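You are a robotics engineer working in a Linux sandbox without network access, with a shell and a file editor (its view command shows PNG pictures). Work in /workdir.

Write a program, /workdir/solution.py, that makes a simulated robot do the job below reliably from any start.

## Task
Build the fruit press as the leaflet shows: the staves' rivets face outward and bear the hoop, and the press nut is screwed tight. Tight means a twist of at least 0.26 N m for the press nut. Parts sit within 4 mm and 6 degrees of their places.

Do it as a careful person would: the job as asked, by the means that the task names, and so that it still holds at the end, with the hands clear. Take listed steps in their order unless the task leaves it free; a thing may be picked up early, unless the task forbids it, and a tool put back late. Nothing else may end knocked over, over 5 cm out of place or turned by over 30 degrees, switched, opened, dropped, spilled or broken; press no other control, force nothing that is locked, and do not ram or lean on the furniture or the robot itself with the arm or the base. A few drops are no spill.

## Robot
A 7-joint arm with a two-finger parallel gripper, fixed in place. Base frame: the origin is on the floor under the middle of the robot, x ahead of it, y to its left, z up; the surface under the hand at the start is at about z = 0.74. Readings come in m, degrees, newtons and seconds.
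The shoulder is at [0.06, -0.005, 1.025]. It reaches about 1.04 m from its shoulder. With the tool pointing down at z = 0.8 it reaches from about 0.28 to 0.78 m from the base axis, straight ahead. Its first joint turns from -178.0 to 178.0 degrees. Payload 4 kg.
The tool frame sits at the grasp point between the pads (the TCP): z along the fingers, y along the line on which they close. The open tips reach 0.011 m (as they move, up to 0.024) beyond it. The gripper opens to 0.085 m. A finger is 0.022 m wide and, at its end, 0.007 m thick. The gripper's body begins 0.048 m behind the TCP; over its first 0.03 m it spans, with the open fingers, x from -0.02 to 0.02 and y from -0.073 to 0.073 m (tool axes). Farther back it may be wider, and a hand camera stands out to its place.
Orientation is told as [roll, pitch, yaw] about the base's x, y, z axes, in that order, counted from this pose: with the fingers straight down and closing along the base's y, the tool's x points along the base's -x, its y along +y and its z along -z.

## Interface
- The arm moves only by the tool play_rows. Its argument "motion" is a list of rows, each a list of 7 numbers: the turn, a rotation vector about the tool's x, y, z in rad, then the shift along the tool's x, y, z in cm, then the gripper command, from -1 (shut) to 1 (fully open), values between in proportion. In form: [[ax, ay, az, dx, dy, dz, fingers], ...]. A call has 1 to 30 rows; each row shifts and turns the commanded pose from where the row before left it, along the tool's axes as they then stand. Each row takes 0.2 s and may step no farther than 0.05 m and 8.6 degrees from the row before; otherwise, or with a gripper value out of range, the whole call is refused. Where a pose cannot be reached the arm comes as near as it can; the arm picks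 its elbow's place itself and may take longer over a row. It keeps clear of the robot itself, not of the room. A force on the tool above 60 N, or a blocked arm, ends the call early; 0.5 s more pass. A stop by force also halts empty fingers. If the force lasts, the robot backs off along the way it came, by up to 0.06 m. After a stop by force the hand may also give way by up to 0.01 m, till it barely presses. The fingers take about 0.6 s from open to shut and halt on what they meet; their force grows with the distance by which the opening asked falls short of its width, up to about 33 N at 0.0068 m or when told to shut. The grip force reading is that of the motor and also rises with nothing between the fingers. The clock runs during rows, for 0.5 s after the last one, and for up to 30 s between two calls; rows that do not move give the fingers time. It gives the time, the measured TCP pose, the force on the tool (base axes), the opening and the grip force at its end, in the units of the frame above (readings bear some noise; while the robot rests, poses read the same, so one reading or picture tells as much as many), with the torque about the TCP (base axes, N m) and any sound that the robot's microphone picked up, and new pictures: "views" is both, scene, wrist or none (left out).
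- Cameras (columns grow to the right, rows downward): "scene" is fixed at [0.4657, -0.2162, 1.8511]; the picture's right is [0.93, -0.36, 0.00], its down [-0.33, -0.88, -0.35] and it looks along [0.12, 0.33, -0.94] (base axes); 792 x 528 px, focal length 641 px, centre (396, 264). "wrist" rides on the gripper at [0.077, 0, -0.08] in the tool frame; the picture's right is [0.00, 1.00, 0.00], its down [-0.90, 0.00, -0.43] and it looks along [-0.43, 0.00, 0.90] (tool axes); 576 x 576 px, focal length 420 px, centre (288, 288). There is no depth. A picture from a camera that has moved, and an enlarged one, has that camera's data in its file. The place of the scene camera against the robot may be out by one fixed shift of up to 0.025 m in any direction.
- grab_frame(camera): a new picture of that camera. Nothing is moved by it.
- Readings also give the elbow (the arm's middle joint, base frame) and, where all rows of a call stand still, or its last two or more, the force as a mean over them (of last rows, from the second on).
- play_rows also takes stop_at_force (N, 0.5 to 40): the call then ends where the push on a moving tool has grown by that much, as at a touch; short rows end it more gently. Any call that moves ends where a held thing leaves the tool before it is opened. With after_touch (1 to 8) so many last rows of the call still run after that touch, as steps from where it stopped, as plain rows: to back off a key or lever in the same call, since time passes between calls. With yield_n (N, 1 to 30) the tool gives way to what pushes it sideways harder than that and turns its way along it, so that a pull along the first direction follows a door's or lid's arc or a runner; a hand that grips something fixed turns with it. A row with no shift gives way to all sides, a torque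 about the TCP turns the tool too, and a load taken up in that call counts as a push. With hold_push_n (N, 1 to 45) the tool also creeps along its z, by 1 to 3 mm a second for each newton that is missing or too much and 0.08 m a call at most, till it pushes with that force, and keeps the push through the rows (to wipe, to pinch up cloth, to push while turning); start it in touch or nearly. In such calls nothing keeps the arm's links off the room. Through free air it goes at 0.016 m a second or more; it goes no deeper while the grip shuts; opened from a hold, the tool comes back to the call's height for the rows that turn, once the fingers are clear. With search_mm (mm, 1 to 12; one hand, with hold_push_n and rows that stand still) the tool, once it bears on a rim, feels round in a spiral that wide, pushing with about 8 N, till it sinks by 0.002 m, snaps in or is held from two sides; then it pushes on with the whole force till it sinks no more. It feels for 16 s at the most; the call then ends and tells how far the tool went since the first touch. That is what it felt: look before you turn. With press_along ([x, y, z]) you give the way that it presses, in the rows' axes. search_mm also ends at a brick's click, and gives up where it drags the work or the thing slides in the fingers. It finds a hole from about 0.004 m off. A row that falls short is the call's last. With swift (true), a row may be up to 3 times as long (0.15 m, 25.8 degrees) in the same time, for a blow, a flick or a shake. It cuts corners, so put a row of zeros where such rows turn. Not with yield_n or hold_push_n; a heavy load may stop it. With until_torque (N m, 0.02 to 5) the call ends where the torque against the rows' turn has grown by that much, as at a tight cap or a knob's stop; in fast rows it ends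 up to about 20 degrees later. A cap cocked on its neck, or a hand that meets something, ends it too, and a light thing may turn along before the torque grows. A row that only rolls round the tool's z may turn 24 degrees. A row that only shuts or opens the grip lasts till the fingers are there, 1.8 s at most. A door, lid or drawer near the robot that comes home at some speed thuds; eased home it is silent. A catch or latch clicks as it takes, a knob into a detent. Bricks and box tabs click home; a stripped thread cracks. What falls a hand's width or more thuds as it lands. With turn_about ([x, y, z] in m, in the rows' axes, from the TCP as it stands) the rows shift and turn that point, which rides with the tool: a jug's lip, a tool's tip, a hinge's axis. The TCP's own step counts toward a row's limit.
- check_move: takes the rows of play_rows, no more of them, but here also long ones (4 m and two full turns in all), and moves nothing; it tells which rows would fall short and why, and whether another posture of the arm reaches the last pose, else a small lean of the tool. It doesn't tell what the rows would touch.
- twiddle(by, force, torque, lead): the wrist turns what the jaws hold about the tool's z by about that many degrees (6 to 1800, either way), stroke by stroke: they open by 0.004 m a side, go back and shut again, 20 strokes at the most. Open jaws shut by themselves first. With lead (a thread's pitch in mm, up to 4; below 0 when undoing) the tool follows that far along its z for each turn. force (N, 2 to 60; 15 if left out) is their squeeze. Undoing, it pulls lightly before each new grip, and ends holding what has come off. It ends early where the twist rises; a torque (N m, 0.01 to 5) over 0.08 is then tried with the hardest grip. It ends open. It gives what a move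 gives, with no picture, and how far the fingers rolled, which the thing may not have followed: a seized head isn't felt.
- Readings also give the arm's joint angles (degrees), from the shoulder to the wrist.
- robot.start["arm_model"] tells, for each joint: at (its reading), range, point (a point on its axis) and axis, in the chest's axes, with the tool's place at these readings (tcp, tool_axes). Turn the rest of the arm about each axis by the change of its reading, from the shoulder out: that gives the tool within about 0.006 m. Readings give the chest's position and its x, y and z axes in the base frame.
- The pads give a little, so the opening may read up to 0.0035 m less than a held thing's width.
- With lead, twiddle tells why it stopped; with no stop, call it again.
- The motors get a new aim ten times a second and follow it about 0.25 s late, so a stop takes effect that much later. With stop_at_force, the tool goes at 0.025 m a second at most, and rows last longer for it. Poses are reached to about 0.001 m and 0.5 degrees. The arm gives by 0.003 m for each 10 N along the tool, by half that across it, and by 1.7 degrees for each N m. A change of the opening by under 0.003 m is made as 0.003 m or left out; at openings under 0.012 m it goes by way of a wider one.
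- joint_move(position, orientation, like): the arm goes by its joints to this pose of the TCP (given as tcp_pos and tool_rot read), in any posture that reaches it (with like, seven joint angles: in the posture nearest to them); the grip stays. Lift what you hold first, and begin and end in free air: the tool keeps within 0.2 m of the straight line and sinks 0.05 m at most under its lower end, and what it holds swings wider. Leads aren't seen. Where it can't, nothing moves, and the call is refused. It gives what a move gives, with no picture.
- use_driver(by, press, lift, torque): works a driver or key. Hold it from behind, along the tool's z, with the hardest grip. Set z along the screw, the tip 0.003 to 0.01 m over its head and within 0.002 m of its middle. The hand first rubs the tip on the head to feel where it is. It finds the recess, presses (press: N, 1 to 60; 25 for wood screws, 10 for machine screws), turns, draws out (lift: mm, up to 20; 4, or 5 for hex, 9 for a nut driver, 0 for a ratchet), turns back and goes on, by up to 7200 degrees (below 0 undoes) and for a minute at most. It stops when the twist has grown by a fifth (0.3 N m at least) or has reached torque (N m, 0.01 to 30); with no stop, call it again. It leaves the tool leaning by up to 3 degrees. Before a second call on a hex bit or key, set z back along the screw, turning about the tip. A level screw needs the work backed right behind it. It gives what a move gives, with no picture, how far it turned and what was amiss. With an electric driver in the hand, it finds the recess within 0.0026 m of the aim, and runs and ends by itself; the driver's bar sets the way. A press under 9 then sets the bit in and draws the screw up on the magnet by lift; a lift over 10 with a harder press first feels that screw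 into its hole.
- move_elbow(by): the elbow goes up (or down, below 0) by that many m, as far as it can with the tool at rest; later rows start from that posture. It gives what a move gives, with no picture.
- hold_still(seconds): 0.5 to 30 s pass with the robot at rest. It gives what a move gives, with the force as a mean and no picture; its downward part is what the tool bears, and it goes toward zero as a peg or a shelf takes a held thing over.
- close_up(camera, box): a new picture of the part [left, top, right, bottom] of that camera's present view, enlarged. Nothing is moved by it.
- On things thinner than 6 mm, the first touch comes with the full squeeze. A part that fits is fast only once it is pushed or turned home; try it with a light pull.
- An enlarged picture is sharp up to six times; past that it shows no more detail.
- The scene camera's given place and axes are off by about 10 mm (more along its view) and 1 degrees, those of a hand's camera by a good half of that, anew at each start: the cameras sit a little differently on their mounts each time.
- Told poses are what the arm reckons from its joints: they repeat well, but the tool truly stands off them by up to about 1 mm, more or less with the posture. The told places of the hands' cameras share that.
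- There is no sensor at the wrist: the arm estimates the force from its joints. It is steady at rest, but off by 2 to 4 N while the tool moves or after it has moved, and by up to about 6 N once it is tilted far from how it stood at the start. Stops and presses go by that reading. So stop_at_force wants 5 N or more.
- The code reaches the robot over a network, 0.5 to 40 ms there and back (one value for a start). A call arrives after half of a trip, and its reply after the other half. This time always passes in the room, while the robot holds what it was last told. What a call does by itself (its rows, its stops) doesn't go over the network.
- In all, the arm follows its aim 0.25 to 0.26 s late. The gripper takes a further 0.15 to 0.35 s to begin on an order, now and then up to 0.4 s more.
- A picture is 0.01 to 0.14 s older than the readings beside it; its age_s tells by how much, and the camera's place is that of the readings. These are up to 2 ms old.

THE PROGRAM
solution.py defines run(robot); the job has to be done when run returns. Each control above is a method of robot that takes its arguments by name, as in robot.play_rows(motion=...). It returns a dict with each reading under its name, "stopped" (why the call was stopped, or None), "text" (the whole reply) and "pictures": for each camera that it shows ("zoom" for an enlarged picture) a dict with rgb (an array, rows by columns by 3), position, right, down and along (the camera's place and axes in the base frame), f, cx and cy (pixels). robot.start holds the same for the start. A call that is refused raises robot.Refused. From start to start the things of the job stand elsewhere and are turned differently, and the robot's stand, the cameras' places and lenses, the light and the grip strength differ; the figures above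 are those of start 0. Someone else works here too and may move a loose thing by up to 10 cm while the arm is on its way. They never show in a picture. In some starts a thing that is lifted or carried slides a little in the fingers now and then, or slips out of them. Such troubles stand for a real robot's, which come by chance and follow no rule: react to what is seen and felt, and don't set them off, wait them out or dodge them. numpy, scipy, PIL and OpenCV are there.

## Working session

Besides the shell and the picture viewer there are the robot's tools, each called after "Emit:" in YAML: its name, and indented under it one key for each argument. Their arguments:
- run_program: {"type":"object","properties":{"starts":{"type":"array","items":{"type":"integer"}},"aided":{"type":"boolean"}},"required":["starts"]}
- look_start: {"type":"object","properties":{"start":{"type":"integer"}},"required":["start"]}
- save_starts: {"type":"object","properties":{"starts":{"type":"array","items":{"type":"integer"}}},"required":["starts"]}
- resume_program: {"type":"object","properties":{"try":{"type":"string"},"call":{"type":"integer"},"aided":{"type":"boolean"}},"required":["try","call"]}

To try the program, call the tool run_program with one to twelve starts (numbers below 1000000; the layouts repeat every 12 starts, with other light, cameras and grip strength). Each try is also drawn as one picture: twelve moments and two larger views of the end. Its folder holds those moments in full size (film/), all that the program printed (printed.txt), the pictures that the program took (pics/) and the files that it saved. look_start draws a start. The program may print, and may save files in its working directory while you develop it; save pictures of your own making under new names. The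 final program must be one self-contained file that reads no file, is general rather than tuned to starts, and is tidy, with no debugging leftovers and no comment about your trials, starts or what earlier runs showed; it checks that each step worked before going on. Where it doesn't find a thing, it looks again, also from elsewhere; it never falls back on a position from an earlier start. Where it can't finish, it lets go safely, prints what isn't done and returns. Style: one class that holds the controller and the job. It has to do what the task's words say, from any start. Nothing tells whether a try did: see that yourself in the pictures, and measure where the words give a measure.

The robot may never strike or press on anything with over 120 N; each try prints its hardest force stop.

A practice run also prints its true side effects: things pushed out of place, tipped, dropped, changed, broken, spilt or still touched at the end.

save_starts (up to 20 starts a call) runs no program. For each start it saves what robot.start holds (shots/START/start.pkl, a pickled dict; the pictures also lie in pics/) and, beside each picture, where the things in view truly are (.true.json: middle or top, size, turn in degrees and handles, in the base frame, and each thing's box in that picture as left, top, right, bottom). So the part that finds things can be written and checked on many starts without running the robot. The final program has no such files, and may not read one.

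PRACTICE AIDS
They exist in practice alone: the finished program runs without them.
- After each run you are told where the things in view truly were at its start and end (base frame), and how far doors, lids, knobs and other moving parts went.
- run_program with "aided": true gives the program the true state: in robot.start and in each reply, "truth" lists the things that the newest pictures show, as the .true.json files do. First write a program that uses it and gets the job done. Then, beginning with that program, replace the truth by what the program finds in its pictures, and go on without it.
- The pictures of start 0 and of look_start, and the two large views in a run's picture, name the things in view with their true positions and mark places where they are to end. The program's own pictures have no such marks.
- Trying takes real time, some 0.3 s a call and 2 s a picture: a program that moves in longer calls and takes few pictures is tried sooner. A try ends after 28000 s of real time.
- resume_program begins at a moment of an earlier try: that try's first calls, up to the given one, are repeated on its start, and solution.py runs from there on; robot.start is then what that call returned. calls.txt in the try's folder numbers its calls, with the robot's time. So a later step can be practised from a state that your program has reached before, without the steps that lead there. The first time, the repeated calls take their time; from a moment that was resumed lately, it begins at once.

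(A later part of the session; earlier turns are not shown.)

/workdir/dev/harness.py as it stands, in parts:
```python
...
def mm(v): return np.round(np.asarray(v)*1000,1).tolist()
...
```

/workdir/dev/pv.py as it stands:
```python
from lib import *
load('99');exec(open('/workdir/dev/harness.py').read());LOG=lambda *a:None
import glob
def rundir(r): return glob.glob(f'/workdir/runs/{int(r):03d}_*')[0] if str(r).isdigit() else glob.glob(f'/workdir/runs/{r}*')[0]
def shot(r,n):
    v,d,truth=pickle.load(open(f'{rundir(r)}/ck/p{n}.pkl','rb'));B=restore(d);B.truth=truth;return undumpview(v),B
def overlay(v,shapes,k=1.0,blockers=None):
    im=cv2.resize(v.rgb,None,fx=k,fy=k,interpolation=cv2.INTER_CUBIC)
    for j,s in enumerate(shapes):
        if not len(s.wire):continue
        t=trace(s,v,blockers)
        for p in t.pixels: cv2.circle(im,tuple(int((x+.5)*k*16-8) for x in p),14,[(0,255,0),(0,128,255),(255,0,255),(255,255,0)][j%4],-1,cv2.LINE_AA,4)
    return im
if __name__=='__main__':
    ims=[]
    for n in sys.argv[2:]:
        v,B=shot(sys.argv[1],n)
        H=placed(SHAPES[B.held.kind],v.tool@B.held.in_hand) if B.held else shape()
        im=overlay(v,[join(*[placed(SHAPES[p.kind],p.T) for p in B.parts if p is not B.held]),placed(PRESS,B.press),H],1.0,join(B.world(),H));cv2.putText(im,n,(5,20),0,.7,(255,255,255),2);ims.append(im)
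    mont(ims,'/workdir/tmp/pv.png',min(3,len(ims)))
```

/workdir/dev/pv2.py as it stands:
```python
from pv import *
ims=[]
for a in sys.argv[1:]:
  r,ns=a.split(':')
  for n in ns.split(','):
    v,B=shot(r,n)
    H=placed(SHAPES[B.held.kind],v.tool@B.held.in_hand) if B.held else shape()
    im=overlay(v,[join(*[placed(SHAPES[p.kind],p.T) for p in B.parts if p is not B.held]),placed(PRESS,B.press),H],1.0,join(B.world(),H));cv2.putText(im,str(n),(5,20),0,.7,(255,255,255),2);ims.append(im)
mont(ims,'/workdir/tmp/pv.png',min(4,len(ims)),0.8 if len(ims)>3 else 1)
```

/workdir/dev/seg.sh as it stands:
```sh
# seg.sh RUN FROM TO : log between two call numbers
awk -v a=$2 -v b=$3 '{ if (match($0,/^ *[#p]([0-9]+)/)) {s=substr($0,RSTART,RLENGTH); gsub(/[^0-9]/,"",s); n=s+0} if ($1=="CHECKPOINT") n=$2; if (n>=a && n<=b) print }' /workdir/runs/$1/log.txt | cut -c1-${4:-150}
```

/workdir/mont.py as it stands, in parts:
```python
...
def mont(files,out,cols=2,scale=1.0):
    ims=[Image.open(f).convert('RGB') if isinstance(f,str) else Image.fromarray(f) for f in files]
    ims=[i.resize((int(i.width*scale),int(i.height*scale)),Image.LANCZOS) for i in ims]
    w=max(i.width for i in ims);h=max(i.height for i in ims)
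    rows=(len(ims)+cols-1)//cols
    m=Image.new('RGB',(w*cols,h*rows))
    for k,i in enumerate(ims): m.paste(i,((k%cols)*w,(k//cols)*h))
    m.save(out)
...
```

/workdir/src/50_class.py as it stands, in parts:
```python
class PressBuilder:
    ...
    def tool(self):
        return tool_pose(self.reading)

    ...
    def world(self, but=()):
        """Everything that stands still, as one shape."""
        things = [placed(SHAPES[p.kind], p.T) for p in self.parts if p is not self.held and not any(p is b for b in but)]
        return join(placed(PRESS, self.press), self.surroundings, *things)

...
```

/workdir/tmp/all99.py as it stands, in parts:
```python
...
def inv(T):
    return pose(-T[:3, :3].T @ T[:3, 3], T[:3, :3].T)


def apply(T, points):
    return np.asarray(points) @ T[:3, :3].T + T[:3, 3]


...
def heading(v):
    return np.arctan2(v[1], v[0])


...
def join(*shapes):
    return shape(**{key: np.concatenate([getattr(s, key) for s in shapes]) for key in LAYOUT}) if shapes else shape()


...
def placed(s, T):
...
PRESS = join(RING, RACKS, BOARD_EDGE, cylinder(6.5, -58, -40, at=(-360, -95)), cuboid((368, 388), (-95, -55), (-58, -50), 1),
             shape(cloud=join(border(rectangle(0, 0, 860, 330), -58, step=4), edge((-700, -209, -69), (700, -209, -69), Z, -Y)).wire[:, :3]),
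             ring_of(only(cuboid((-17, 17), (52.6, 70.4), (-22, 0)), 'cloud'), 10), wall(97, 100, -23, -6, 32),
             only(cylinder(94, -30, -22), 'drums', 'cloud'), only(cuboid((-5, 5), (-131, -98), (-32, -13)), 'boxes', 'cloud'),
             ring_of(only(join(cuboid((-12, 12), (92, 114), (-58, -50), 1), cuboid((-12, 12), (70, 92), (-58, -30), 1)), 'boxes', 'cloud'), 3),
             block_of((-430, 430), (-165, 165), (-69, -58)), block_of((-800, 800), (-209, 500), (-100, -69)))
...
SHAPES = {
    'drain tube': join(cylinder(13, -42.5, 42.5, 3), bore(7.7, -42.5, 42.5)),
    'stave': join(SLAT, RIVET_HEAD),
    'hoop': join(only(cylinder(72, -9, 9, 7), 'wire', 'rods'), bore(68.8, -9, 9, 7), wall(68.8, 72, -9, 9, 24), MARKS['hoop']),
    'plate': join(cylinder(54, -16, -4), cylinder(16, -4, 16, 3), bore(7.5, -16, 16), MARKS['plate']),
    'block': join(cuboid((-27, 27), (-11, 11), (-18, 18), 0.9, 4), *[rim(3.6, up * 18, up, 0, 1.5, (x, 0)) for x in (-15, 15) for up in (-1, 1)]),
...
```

```bash
cd /workdir; sh dev/seg.sh 024_start32 225 266 | cut -c1-125;  sh dev/seg.sh 024_start32 996 999; cd dev; python3 pv2.py 024_start32:$(sh seg.sh 024_start32 228 252 | grep -oE 'p[0-9]+ (hold|confirm)' | tr -dc '0-9\n' | head -4 | paste -sd,),597,999 024_start36:563 024_start29:431
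```

```text
   #225 r2 stop_a=6 t338.2 F[0.5, -0.4, -0.3] Mz0.03 w30.4 z0.8931  
  bring 26.5 -> [-0.1, -0.1, 0.2] [0.0, 0.3, 26.8]
   #226 r2 stop_a=6 t339.1 F[0.8, 0.0, 0.2] Mz-0.03 w30.4 z0.8903  
  bring 24.0 -> [-0.0, -0.2, -0.4] [-0.1, -0.4, 24.0]
   #227 r11 stop_a=6 t340.9 F[0.3, -0.5, 0.4] Mz0.04 w30.4 z0.8886 stopped in row 6: the force on the tool changed by as much
  bring 13.0 -> [-0.0, -0.2, -0.3] [-0.1, -0.2, 22.3]
   #228 r2 stop_a=8 t341.8 F[0.1, -1.3, -0.6] Mz0.0 w30.4 z0.8952  
  bring 29.0 -> [0.0, 0.4, 0.2] [0.2, 0.1, 28.9]
  p230 hold credit 0.82 [-0.0, 0.0, 0.0] [0.0, 0.0, 0.0]
  p230 sight [-0.0, 0.1, 0.0]
   #231 r2 stop_a=6 t343.7 F[0.2, -1.6, -0.1] Mz0.22 w30.4 z0.8928  
  bring 26.5 -> [-0.1, -0.1, 0.1] [-0.2, 0.1, 26.5]
   #232 r2 stop_a=6 t344.6 F[0.0, -1.0, 0.0] Mz0.17 w30.4 z0.891  
  bring 24.0 -> [-0.1, -0.1, 0.1] [-0.4, 0.1, 24.7]
   #233 r12 stop_a=6 t346.8 F[-0.1, 0.0, 0.2] Mz0.0 w30.4 z0.8887 stopped in row 8: the force on the tool changed by as much 
  bring 13.0 -> [0.4, -0.2, 0.2] [0.1, -0.6, 22.3]
   #234 r2 stop_a=8 t347.7 F[-0.1, 0.0, -1.3] Mz0.0 w30.4 z0.8949  
  bring 29.0 -> [-0.1, 0.0, -0.3] [-0.2, 0.1, 28.6]
  p236 hold credit 0.83 [-0.0, -0.0, 0.0] [0.0, 0.0, -0.1]
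  p236 sight [-0.1, 0.1, 0.0]
   #237 r2 stop_a=6 t349.6 F[0.7, -0.2, -0.6] Mz0.03 w30.4 z0.8925  
  bring 26.5 -> [-0.0, 0.3, 0.1] [0.3, 0.3, 26.2]
   #238 r2 stop_a=6 t350.5 F[1.3, 0.1, -0.1] Mz0.01 w30.4 z0.8906  
  bring 24.0 -> [-0.1, 0.2, 0.1] [-0.3, -0.1, 24.3]
   #239 r12 stop_a=6 t352.5 F[1.0, 0.1, 0.1] Mz0.08 w30.4 z0.8879 stopped in row 7: the force on the tool changed by as much 
  bring 13.0 -> [-0.0, 0.3, 0.1] [-0.7, 0.3, 21.6]
   #240 r2 stop_a=8 t353.4 F[2.1, 1.3, -0.6] Mz-0.09 w30.4 z0.8947  
  bring 29.0 -> [-0.1, -0.2, 0.1] [0.4, -0.3, 28.5]
  p242 hold credit 0.83 [-0.0, -0.0, 0.0] [0.0, 0.0, -0.0]
  p242 sight [0.1, 0.0, -0.0]
   #243 r2 stop_a=6 t355.4 F[1.9, 0.8, -0.3] Mz-0.11 w30.4 z0.8938  
  bring 26.5 -> [-0.1, -0.2, -0.5] [-0.0, 0.6, 27.6]
   #244 r2 stop_a=6 t356.3 F[2.0, 0.9, 0.7] Mz-0.01 w30.4 z0.8905  
  bring 24.0 -> [0.4, -0.3, 0.1] [-0.1, 0.1, 24.3]
   #245 r12 stop_a=6 t358.3 F[2.2, 0.3, 0.9] Mz-0.05 w30.4 z0.8886 stopped in row 7: the force on the tool changed by as much
  bring 13.0 -> [0.2, 0.1, 0.1] [-0.3, -0.0, 22.4]
   #246 r2 stop_a=8 t359.2 F[1.6, 1.1, -1.3] Mz-0.1 w30.4 z0.8951  
  bring 29.0 -> [-0.3, 0.2, 0.1] [-0.1, -0.2, 28.9]
  p248 hold credit 0.85 [-0.0, -0.0, 0.0] [-0.0, 0.0, 0.1]
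  p248 sight [-0.0, -0.1, 0.0]
   #249 r2 stop_a=6 t361.1 F[1.4, 1.2, -0.8] Mz-0.06 w30.4 z0.8925  
  bring 26.5 -> [0.3, 0.1, 0.1] [-0.1, -0.6, 26.2]
   #250 r2 stop_a=6 t362.0 F[1.3, -0.1, -0.3] Mz0.07 w30.4 z0.8906  
  bring 24.0 -> [-0.2, 0.1, 0.1] [0.3, 0.5, 24.4]
   #251 r12 stop_a=6 t364.0 F[0.8, 0.0, 0.5] Mz0.03 w30.4 z0.8888 stopped in row 7: the force on the tool changed by as much 
  bring 13.0 -> [-0.2, 0.2, 0.1] [-0.1, -0.4, 22.6]
   #252 r3  t365.1 F[0.1, -0.6, -1.4] Mz-0.02 w30.4 z0.912  
  bring 0.0 -> [0.2, -0.4, 0.1] [0.2, 0.7, -0.2]
TROUBLE 252 RuntimeError('the stave does not go in')
CHECKPOINT 252  clock 365.1 real 536 cpu 62 rss 558 {'play': 229, 'hold': 35, 'grab': 32, 'clos': 3}
REFUGE rack [-329.0, 5.0, -3.0]
   #253 r17  t371.0 F[1.0, 0.4, -0.3] Mz0.13 w30.4 z0.8746  
  p255 hold credit 0.86 [-0.0, -0.2, -0.0] [-0.2, 0.1, 0.0]
   #256 r1  t372.8 F[0.2, -0.4, 0.3] Mz0.15 w30.4 z0.868  
  bring 38.0 -> [-0.1, -0.2, 0.2] [0.4, 0.5, 37.7]
   #257 r3 stop_a=8 t373.9 F[0.8, -0.8, -0.3] Mz0.17 w30.4 z0.8529  
  bring 23.0 -> [-0.0, 0.4, 0.1] [-0.8, -0.8, 22.6]
  p259 hold credit 0.87 [-0.0, -0.0, 0.0] [0.1, 0.0, 0.0]
  p259 sight [-0.0, 0.1, -0.0]
   #260 r2 stop_a=6 t375.9 F[0.2, -0.9, -0.3] Mz0.13 w30.4 z0.8509  
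  bring 20.5 -> [-0.1, -0.2, -0.4] [0.2, 0.3, 20.7]
   #261 r2 stop_a=6 t376.8 F[-0.2, -1.0, -0.2] Mz0.19 w30.4 z0.848  
  bring 18.0 -> [-0.1, 0.3, 0.1] [0.5, 0.3, 17.7]
   #262 r11 stop_a=6 t379.4 F[0.7, -0.8, 0.3] Mz0.1 w30.4 z0.8376  
  bring 7.0 -> [-0.1, 0.3, 0.1] [-0.1, 0.0, 7.3]
   #263 r1 stop_a=10 t380.2 F[0.9, -1.1, 0.5] Mz0.27 w30.4 z0.8348  
  bring 4.0 -> [0.4, -0.3, 0.1] [0.2, 0.3, 4.6]
   #264 r12 stop_a=7 t382.7 F[1.4, -0.9, 0.5] Mz0.4 w30.4 z0.8306 stopped in row 10: the force on the tool changed by as much
  bring -7.0 -> [0.0, -0.2, 0.2] [-0.3, -0.2, 0.4]
   #265 r1  t383.6 F[1.2, -1.1, 0.0] Mz0.41 w38.7 z0.8305  
   #266 r3  t384.7 F[1.4, 0.3, -1.0] Mz0.11 w38.7 z0.85  
  p996 confirm plate credit 0.82 [0.0, -0.0, 0.8] [-0.1, -0.1, 1.1] 
CHECKPOINT 996  clock 1429.5 real 1592 cpu 139 rss 558 {'play': 1035, 'hold': 127, 'grab': 100, 'clos': 3}
MOVE block>press firm c2.5 w22 g7 l34/30 sure True to [1.7, -32.1, 93.0] from [-201.0, -180.6, -42.4]
   #997 r14  t1435.2 F[0.3, 0.0, -0.8] Mz0.05 w36.1 z0.8505  
  p999 confirm block credit 0.30 [0.0, 0.0, 0.0] [0.0, 0.0, 0.0] 
TROUBLE 999 RuntimeError('the block is not where it was')
CHECKPOINT 999  clock 1436.2 real 1596 cpu 139 rss 558 {'play': 1038, 'hold': 127, 'grab': 101, 'clos': 3}
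SEARCH block 0 [-201.0, -180.6, -42.4]
```

View /workdir/tmp/pv.png

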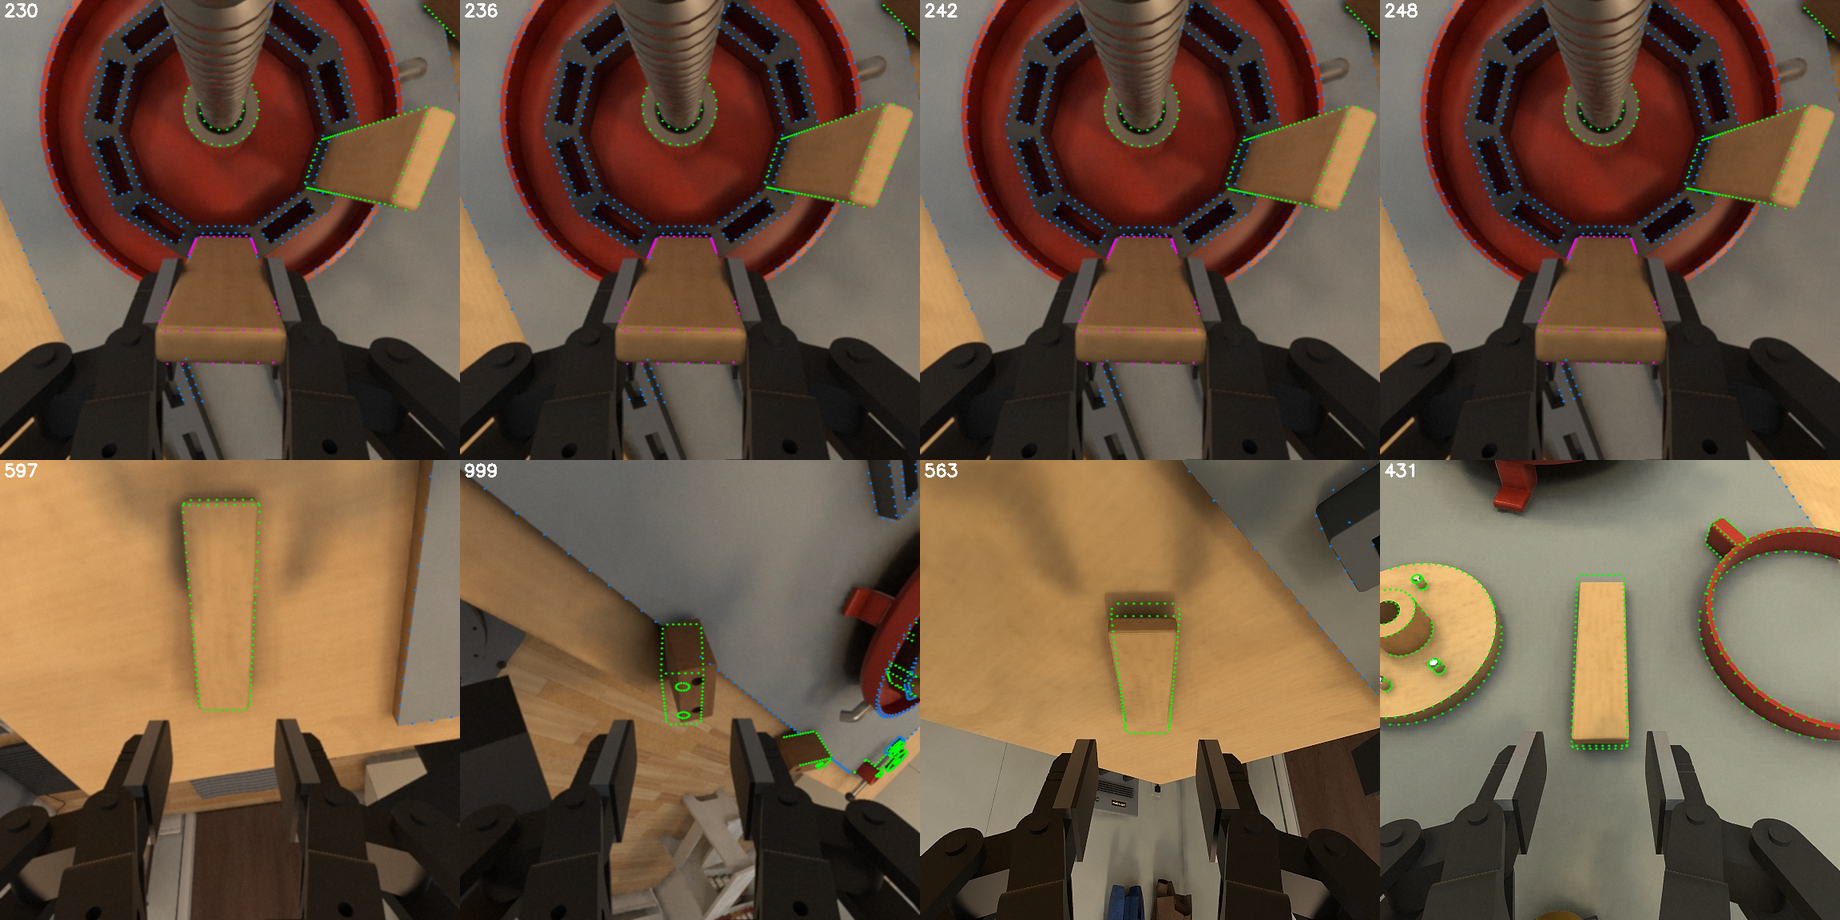

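```bash
cd /workdir; sh dev/seg.sh 024_start32 160 224 | grep -E 'MOVE|confirm|hold|bring 13|r1 ' | cut -c1-125; cd dev; cat > k6.py <<'EOF'
from pv import *
ims=[]
for n in sys.argv[2:]:
    v,B=shot(sys.argv[1],n);H=placed(SHAPES[B.held.kind],v.tool@B.held.in_hand)
    im=overlay(v,[placed(PRESS,B.press),H],4.0,join(B.world(),H));ims.append(im[1000:1900,700:1600])
    T=v.tool@B.held.in_hand
    print(n,mm(apply(inv(B.press),T[:3,3])),mm(apply(T,(0,.003,0))),np.degrees(heading(T[:3,0])).round(1),[(t.get('middle'),t.get('turn'),t.get('tilt')) for t in B.truth if 'stave' in t['name'] and abs(t['middle'][2]-T[2,3])<.01])
mont(ims,'/workdir/tmp/pv.png',2)
EOF
python3 k6.py 024_start32 230 248
```

```text
   #161 r1  t261.8 F[1.0, -0.3, 0.0] Mz0.23 w38.7 z0.8823  
  p165 confirm stave credit 0.74 [0.0, -0.1, 0.1] [0.1, -0.1, 0.2] [ 2.4 -5.  -4.2 -2.8]
CHECKPOINT 165  clock 264.8 real 431 cpu 60 rss 558 {'play': 144, 'hold': 24, 'grab': 24, 'clos': 3}
MOVE stave>press firm c0.9 w30 g7 l15/15 sure True to [-58.5, 19.0, 33.0] from [-467.9, -88.1, -13.7]
  p168 confirm stave credit 0.56 [0.0, -0.0, -0.0] [-0.0, -0.1, -0.1] [ 1.8 -5.  -5.  -2.9]
   #172 r1  t279.1 F[1.4, -1.5, 0.6] Mz0.17 w30.4 z0.8197  
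  p178 hold credit 0.75 [0.0, 0.1, 0.0] [0.4, -0.0, 0.0]
   #179 r1  t294.2 F[0.3, 0.2, 0.6] Mz0.12 w30.4 z0.9098  
  p182 hold credit 0.78 [0.0, -0.1, 0.0] [0.1, -0.0, -0.0]
  bring 13.0 -> [0.0, -0.0, -0.1] [0.2, -0.0, 21.0]
  p188 hold credit 0.80 [-0.0, 0.0, -0.0] [0.1, 0.0, 0.0]
  bring 13.0 -> [-0.0, 0.0, -0.1] [0.1, 0.0, 21.0]
  p194 hold credit 0.76 [-0.0, -0.1, 0.0] [-0.0, -0.0, 0.1]
  bring 13.0 -> [0.0, 0.1, -0.1] [-0.3, 0.3, 22.2]
  p200 hold credit 0.77 [-0.0, 0.0, -0.0] [0.0, 0.0, 0.0]
  bring 13.0 -> [0.2, 0.2, -0.2] [-0.2, 0.9, 21.0]
  p206 hold credit 0.79 [-0.0, -0.4, 0.0] [-0.2, 0.0, -0.0]
  bring 13.0 -> [-0.2, 0.2, -0.2] [0.6, 0.5, 20.9]
  p212 hold credit 0.82 [0.0, -0.1, 0.0] [-0.0, -0.0, 0.1]
  bring 13.0 -> [-0.1, 0.2, -0.1] [-0.8, -0.3, 20.5]
  p218 hold credit 0.83 [0.0, -0.0, 0.0] [-0.0, -0.0, -0.0]
  bring 13.0 -> [-0.1, 0.2, -0.2] [-0.5, 0.1, 22.2]
  p224 hold credit 0.81 [-0.0, 0.0, 0.0] [0.0, 0.0, -0.1]Traceback (most recent call last):
  File "/workdir/dev/k6.py", line 7, in <module>
    print(n,mm(apply(inv(B.press),T[:3,3])),mm(apply(T,(0,.003,0))),np.degrees(heading(T[:3,0])).round(1),[(t.get('middle'),t.get('turn'),t.get('tilt')) for t in B.truth if 'stave' in t['name'] and abs(t['middle'][2]-T[2,3])<.01])
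                                                                                                                                                                                                          ~^^^^^^^^^^
KeyError: 'middle'
```

View /workdir/tmp/pv.png

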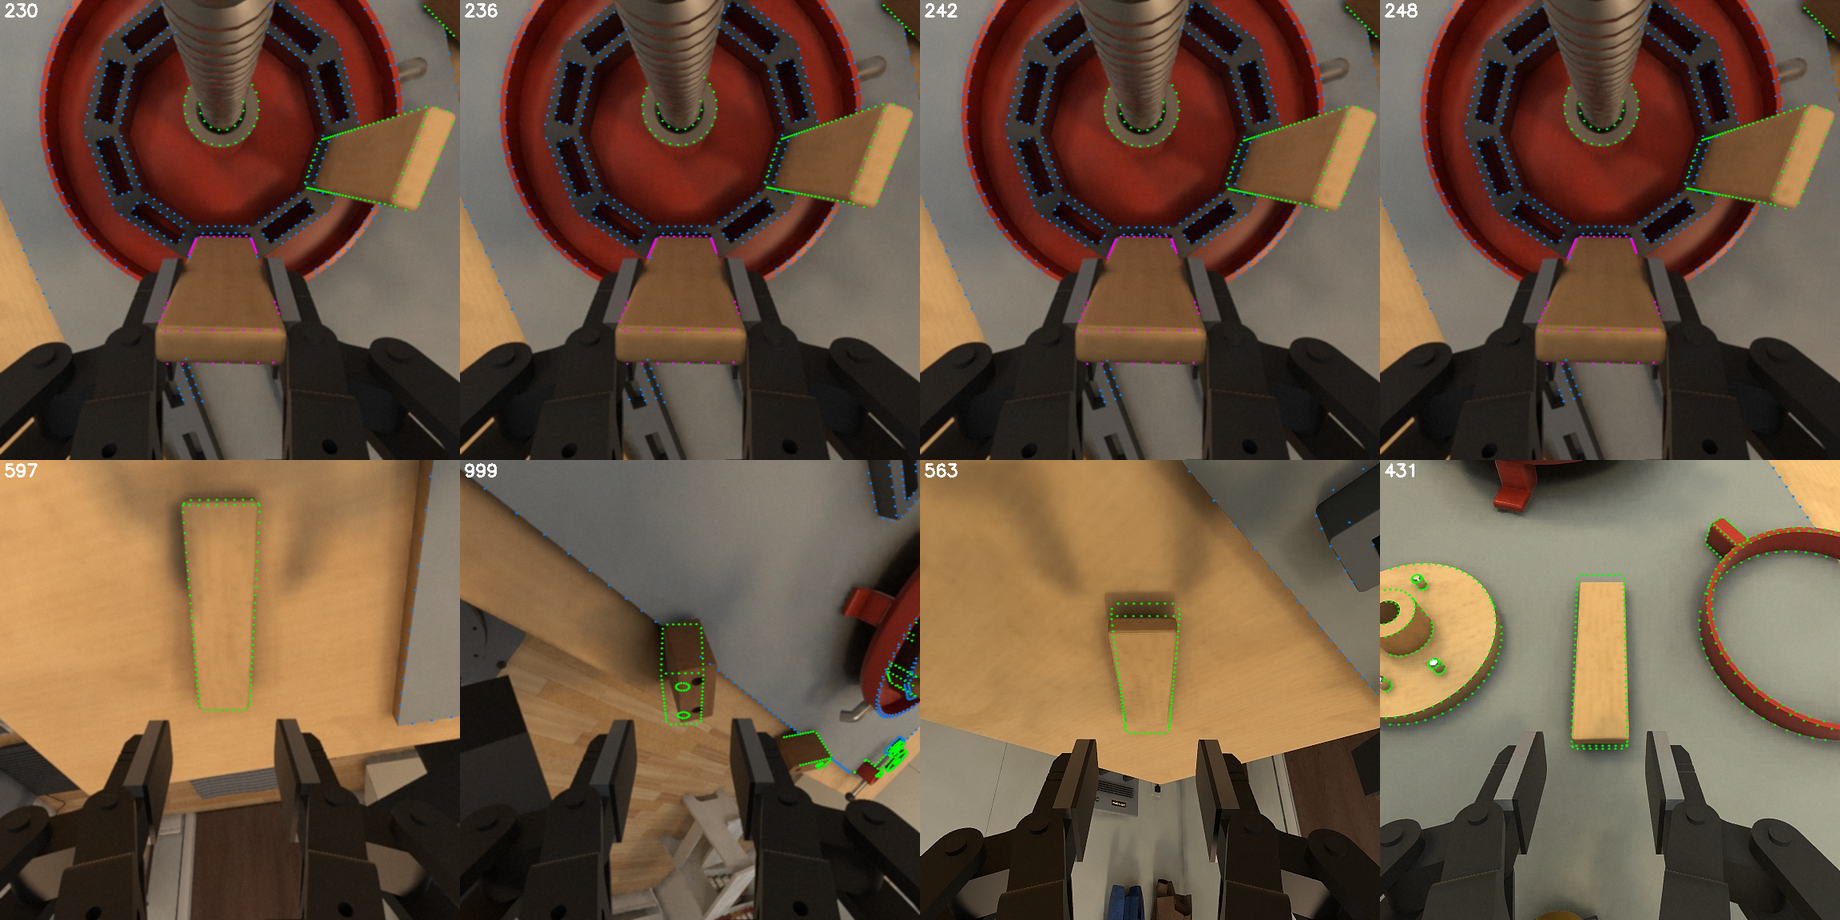

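```bash
cd /workdir/dev; python3 - <<'EOF'
t=open('k6.py').read()
t=t.replace("[(t.get('middle'),t.get('turn'),t.get('tilt')) for t in B.truth if 'stave' in t['name'] and abs(t['middle'][2]-T[2,3])<.01]","[{k:v for k,v in t.items() if k!='box'} for t in B.truth if 'stave' in str(t)][:3]")
open('k6.py','w').write(t)
EOF
python3 k6.py 024_start32 188 248 | cut -c1-700; grep -h -A1 -E 'r5 stop_a=6|r4 stop_a=6' ../runs/024_start{32,33,36}/log.txt | grep -oE 'r1 .* w(29|30)\.[0-9]' | grep -oE 'w[0-9.]+$' | sort | uniq -c
```

```text
188 [-58.4, 18.9, 61.6] [494.3, 283.4, 869.9] 26.9 [{'name': 'press stave', 'centre': [0.486, 0.576, 0.746], 'size': [0.03, 0.015, 0.11], 'yaw': 92.0, 'tilt': 85, 'foot_top_z': [0.734, 0.758]}, {'name': 'press stave', 'centre': [0.347, 0.656, 0.795], 'size': [0.03, 0.015, 0.11], 'yaw': 7.0, 'tilt': 0, 'foot_top_z': [0.74, 0.85]}, {'name': 'press stave', 'centre': [0.46, 0.216, 0.842], 'size': [0.03, 0.015, 0.11], 'yaw': -82.0, 'tilt': 0, 'foot_top_z': [0.787, 0.897]}]
248 [-58.4, 19.1, 61.9] [494.5, 283.5, 870.1] 27.0 [{'name': 'press stave', 'centre': [0.486, 0.576, 0.746], 'size': [0.03, 0.015, 0.11], 'yaw': 92.0, 'tilt': 85, 'foot_top_z': [0.734, 0.758]}, {'name': 'press stave', 'centre': [0.347, 0.656, 0.795], 'size': [0.03, 0.015, 0.11], 'yaw': 7.0, 'tilt': 0, 'foot_top_z': [0.74, 0.85]}, {'name': 'press stave', 'centre': [0.46, 0.216, 0.842], 'size': [0.03, 0.015, 0.11], 'yaw': -82.0, 'tilt': 0, 'foot_top_z': [0.787, 0.897]}]
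     36 w29.9
     19 w30.0
      3 w30.4
      1 w30.8
```

View /workdir/tmp/pv.png

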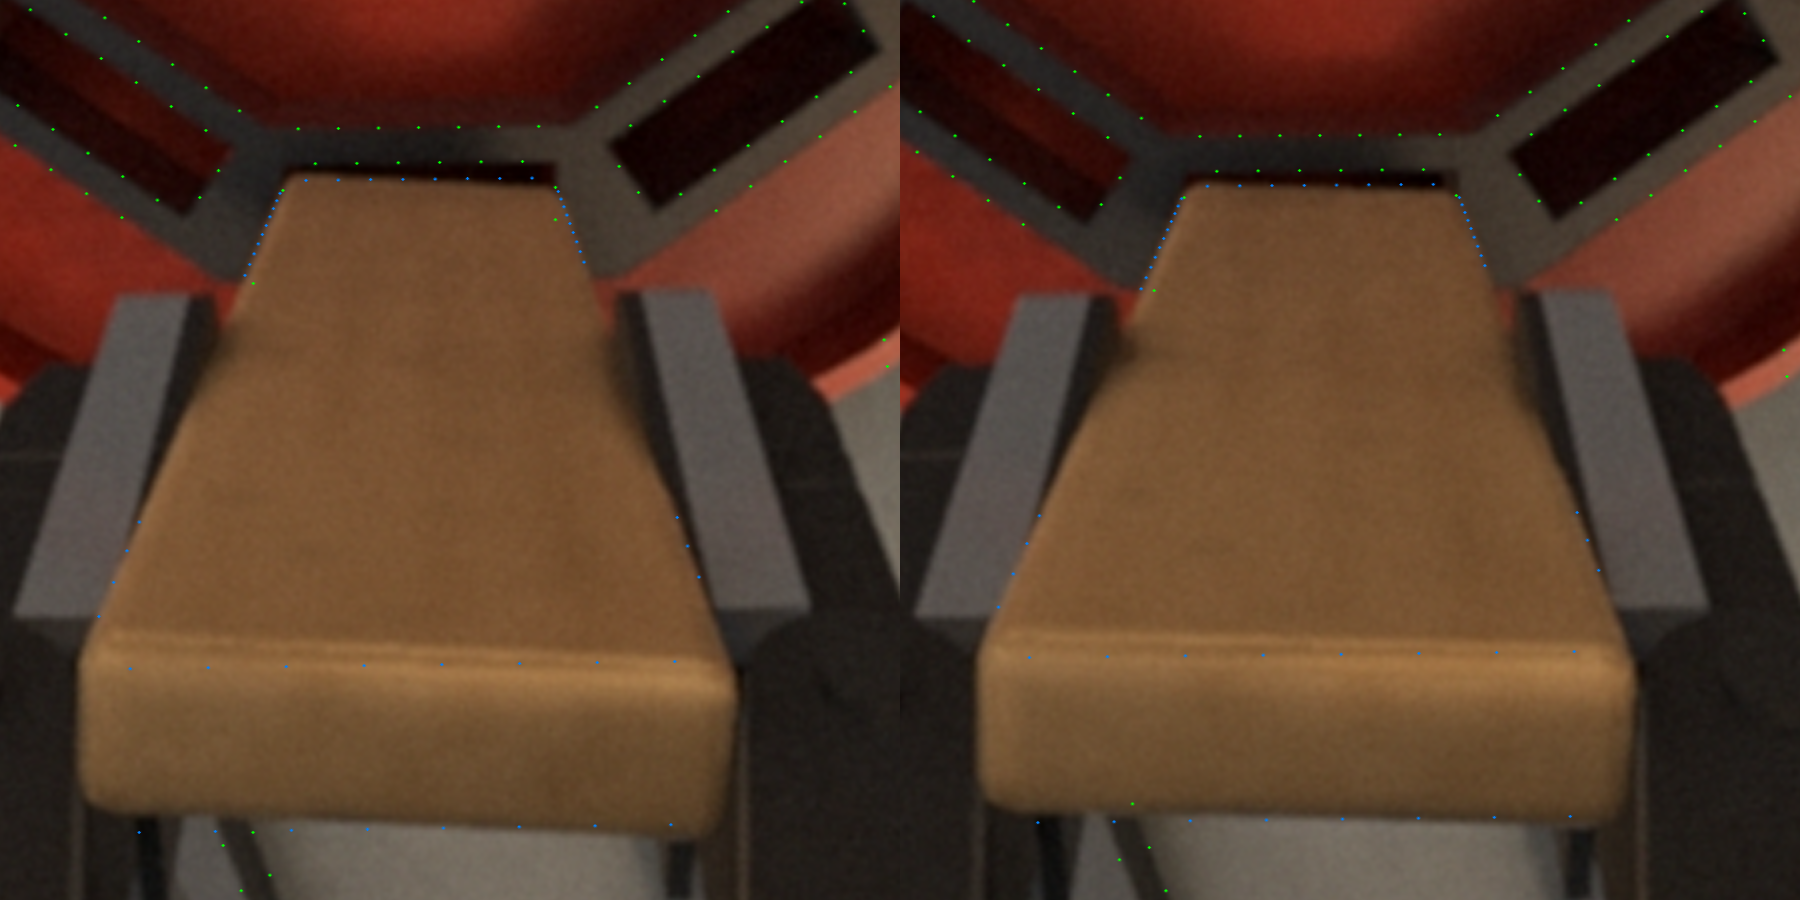

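```bash
cd /workdir; ls; ls src dev runs; wc -l src/*; df -h . | tail -1
```

```text
data
dev
mont.py
pics
runs
shots
solution.py
src
start0
tmp
dev:
b1.py
ba.py
both.sh
build.py
ck
d1.py
d2.py
d3.py
d4.py
d5.py
d6.py
d7.py
d8.py
e2.py
e3.py
e4.py
ed.py
ex_base.py
g1.py
geo.py
geo1.py
geo2.py
geo3.py
geo4.py
geo5.py
geo6.py
grip.py
h1.py
h2.py
harness.py
he8.pkl
he8_0.99.pkl
he8_0.995.pkl
he8_1.pkl
k1.py
k2.py
k3.py
k4.py
k5.py
k6.py
lib.py
mc.py
n1.py
n2.py
n3.py
n4.py
p1.py
p2.py
p3.py
p4.py
pick.py
plot.py
pv.py
pv2.py
pv3.py
r1.py
r2.py
r3.py
r4.py
r5.py
r6.py
r7.py
res.sh
seg.sh
show.py
st.py
sum.sh
t0.py
t1.py
t2.py
t3.py
t_arm.py
t_prec.py
t_survey.py
t_under.py
v1.py
v2.py
v3.py
v4.py
v5.py
v6.py
v7.py

runs:
002_start1
003_start0
004_start8
005_start9
006_start9
007_start0
008_start1
008_start10
008_start11
008_start2
008_start3
008_start4
008_start5
008_start6
008_start7
008_start8
008_start9
009_start11
010_start7
011_start7
012_start7
013_start7
014_start0
014_start1
014_start2
014_start3
014_start4
014_start7
015_start7
016_start7
017_start7
018_start7
019_start7
020_start7
021_start10
021_start2
021_start3
021_start7
022_start12
022_start13
022_start16
022_start18
022_start22
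022_start23
023_start24
023_start25
023_start28
023_start30
023_start34
023_start35
024_start29
024_start32
024_start33
024_start36
024_start47

src:
10_math.py
20_shapes.py
25_things.py
30_vision.py
32_search.py
34_find.py
36_parts.py
40_arm.py
45_grasps.py
50_class.py
55_plan.py
60_act.py
70_job.py
    83 src/10_math.py
   102 src/20_shapes.py
   141 src/25_things.py
   204 src/30_vision.py
   123 src/32_search.py
    22 src/34_find.py
   379 src/36_parts.py
    93 src/40_arm.py
   242 src/45_grasps.py
   332 src/50_class.py
   279 src/55_plan.py
   265 src/60_act.py
    93 src/70_job.py
  2358 total
/dev/vda        252G  6.6G   75G   9% /
```

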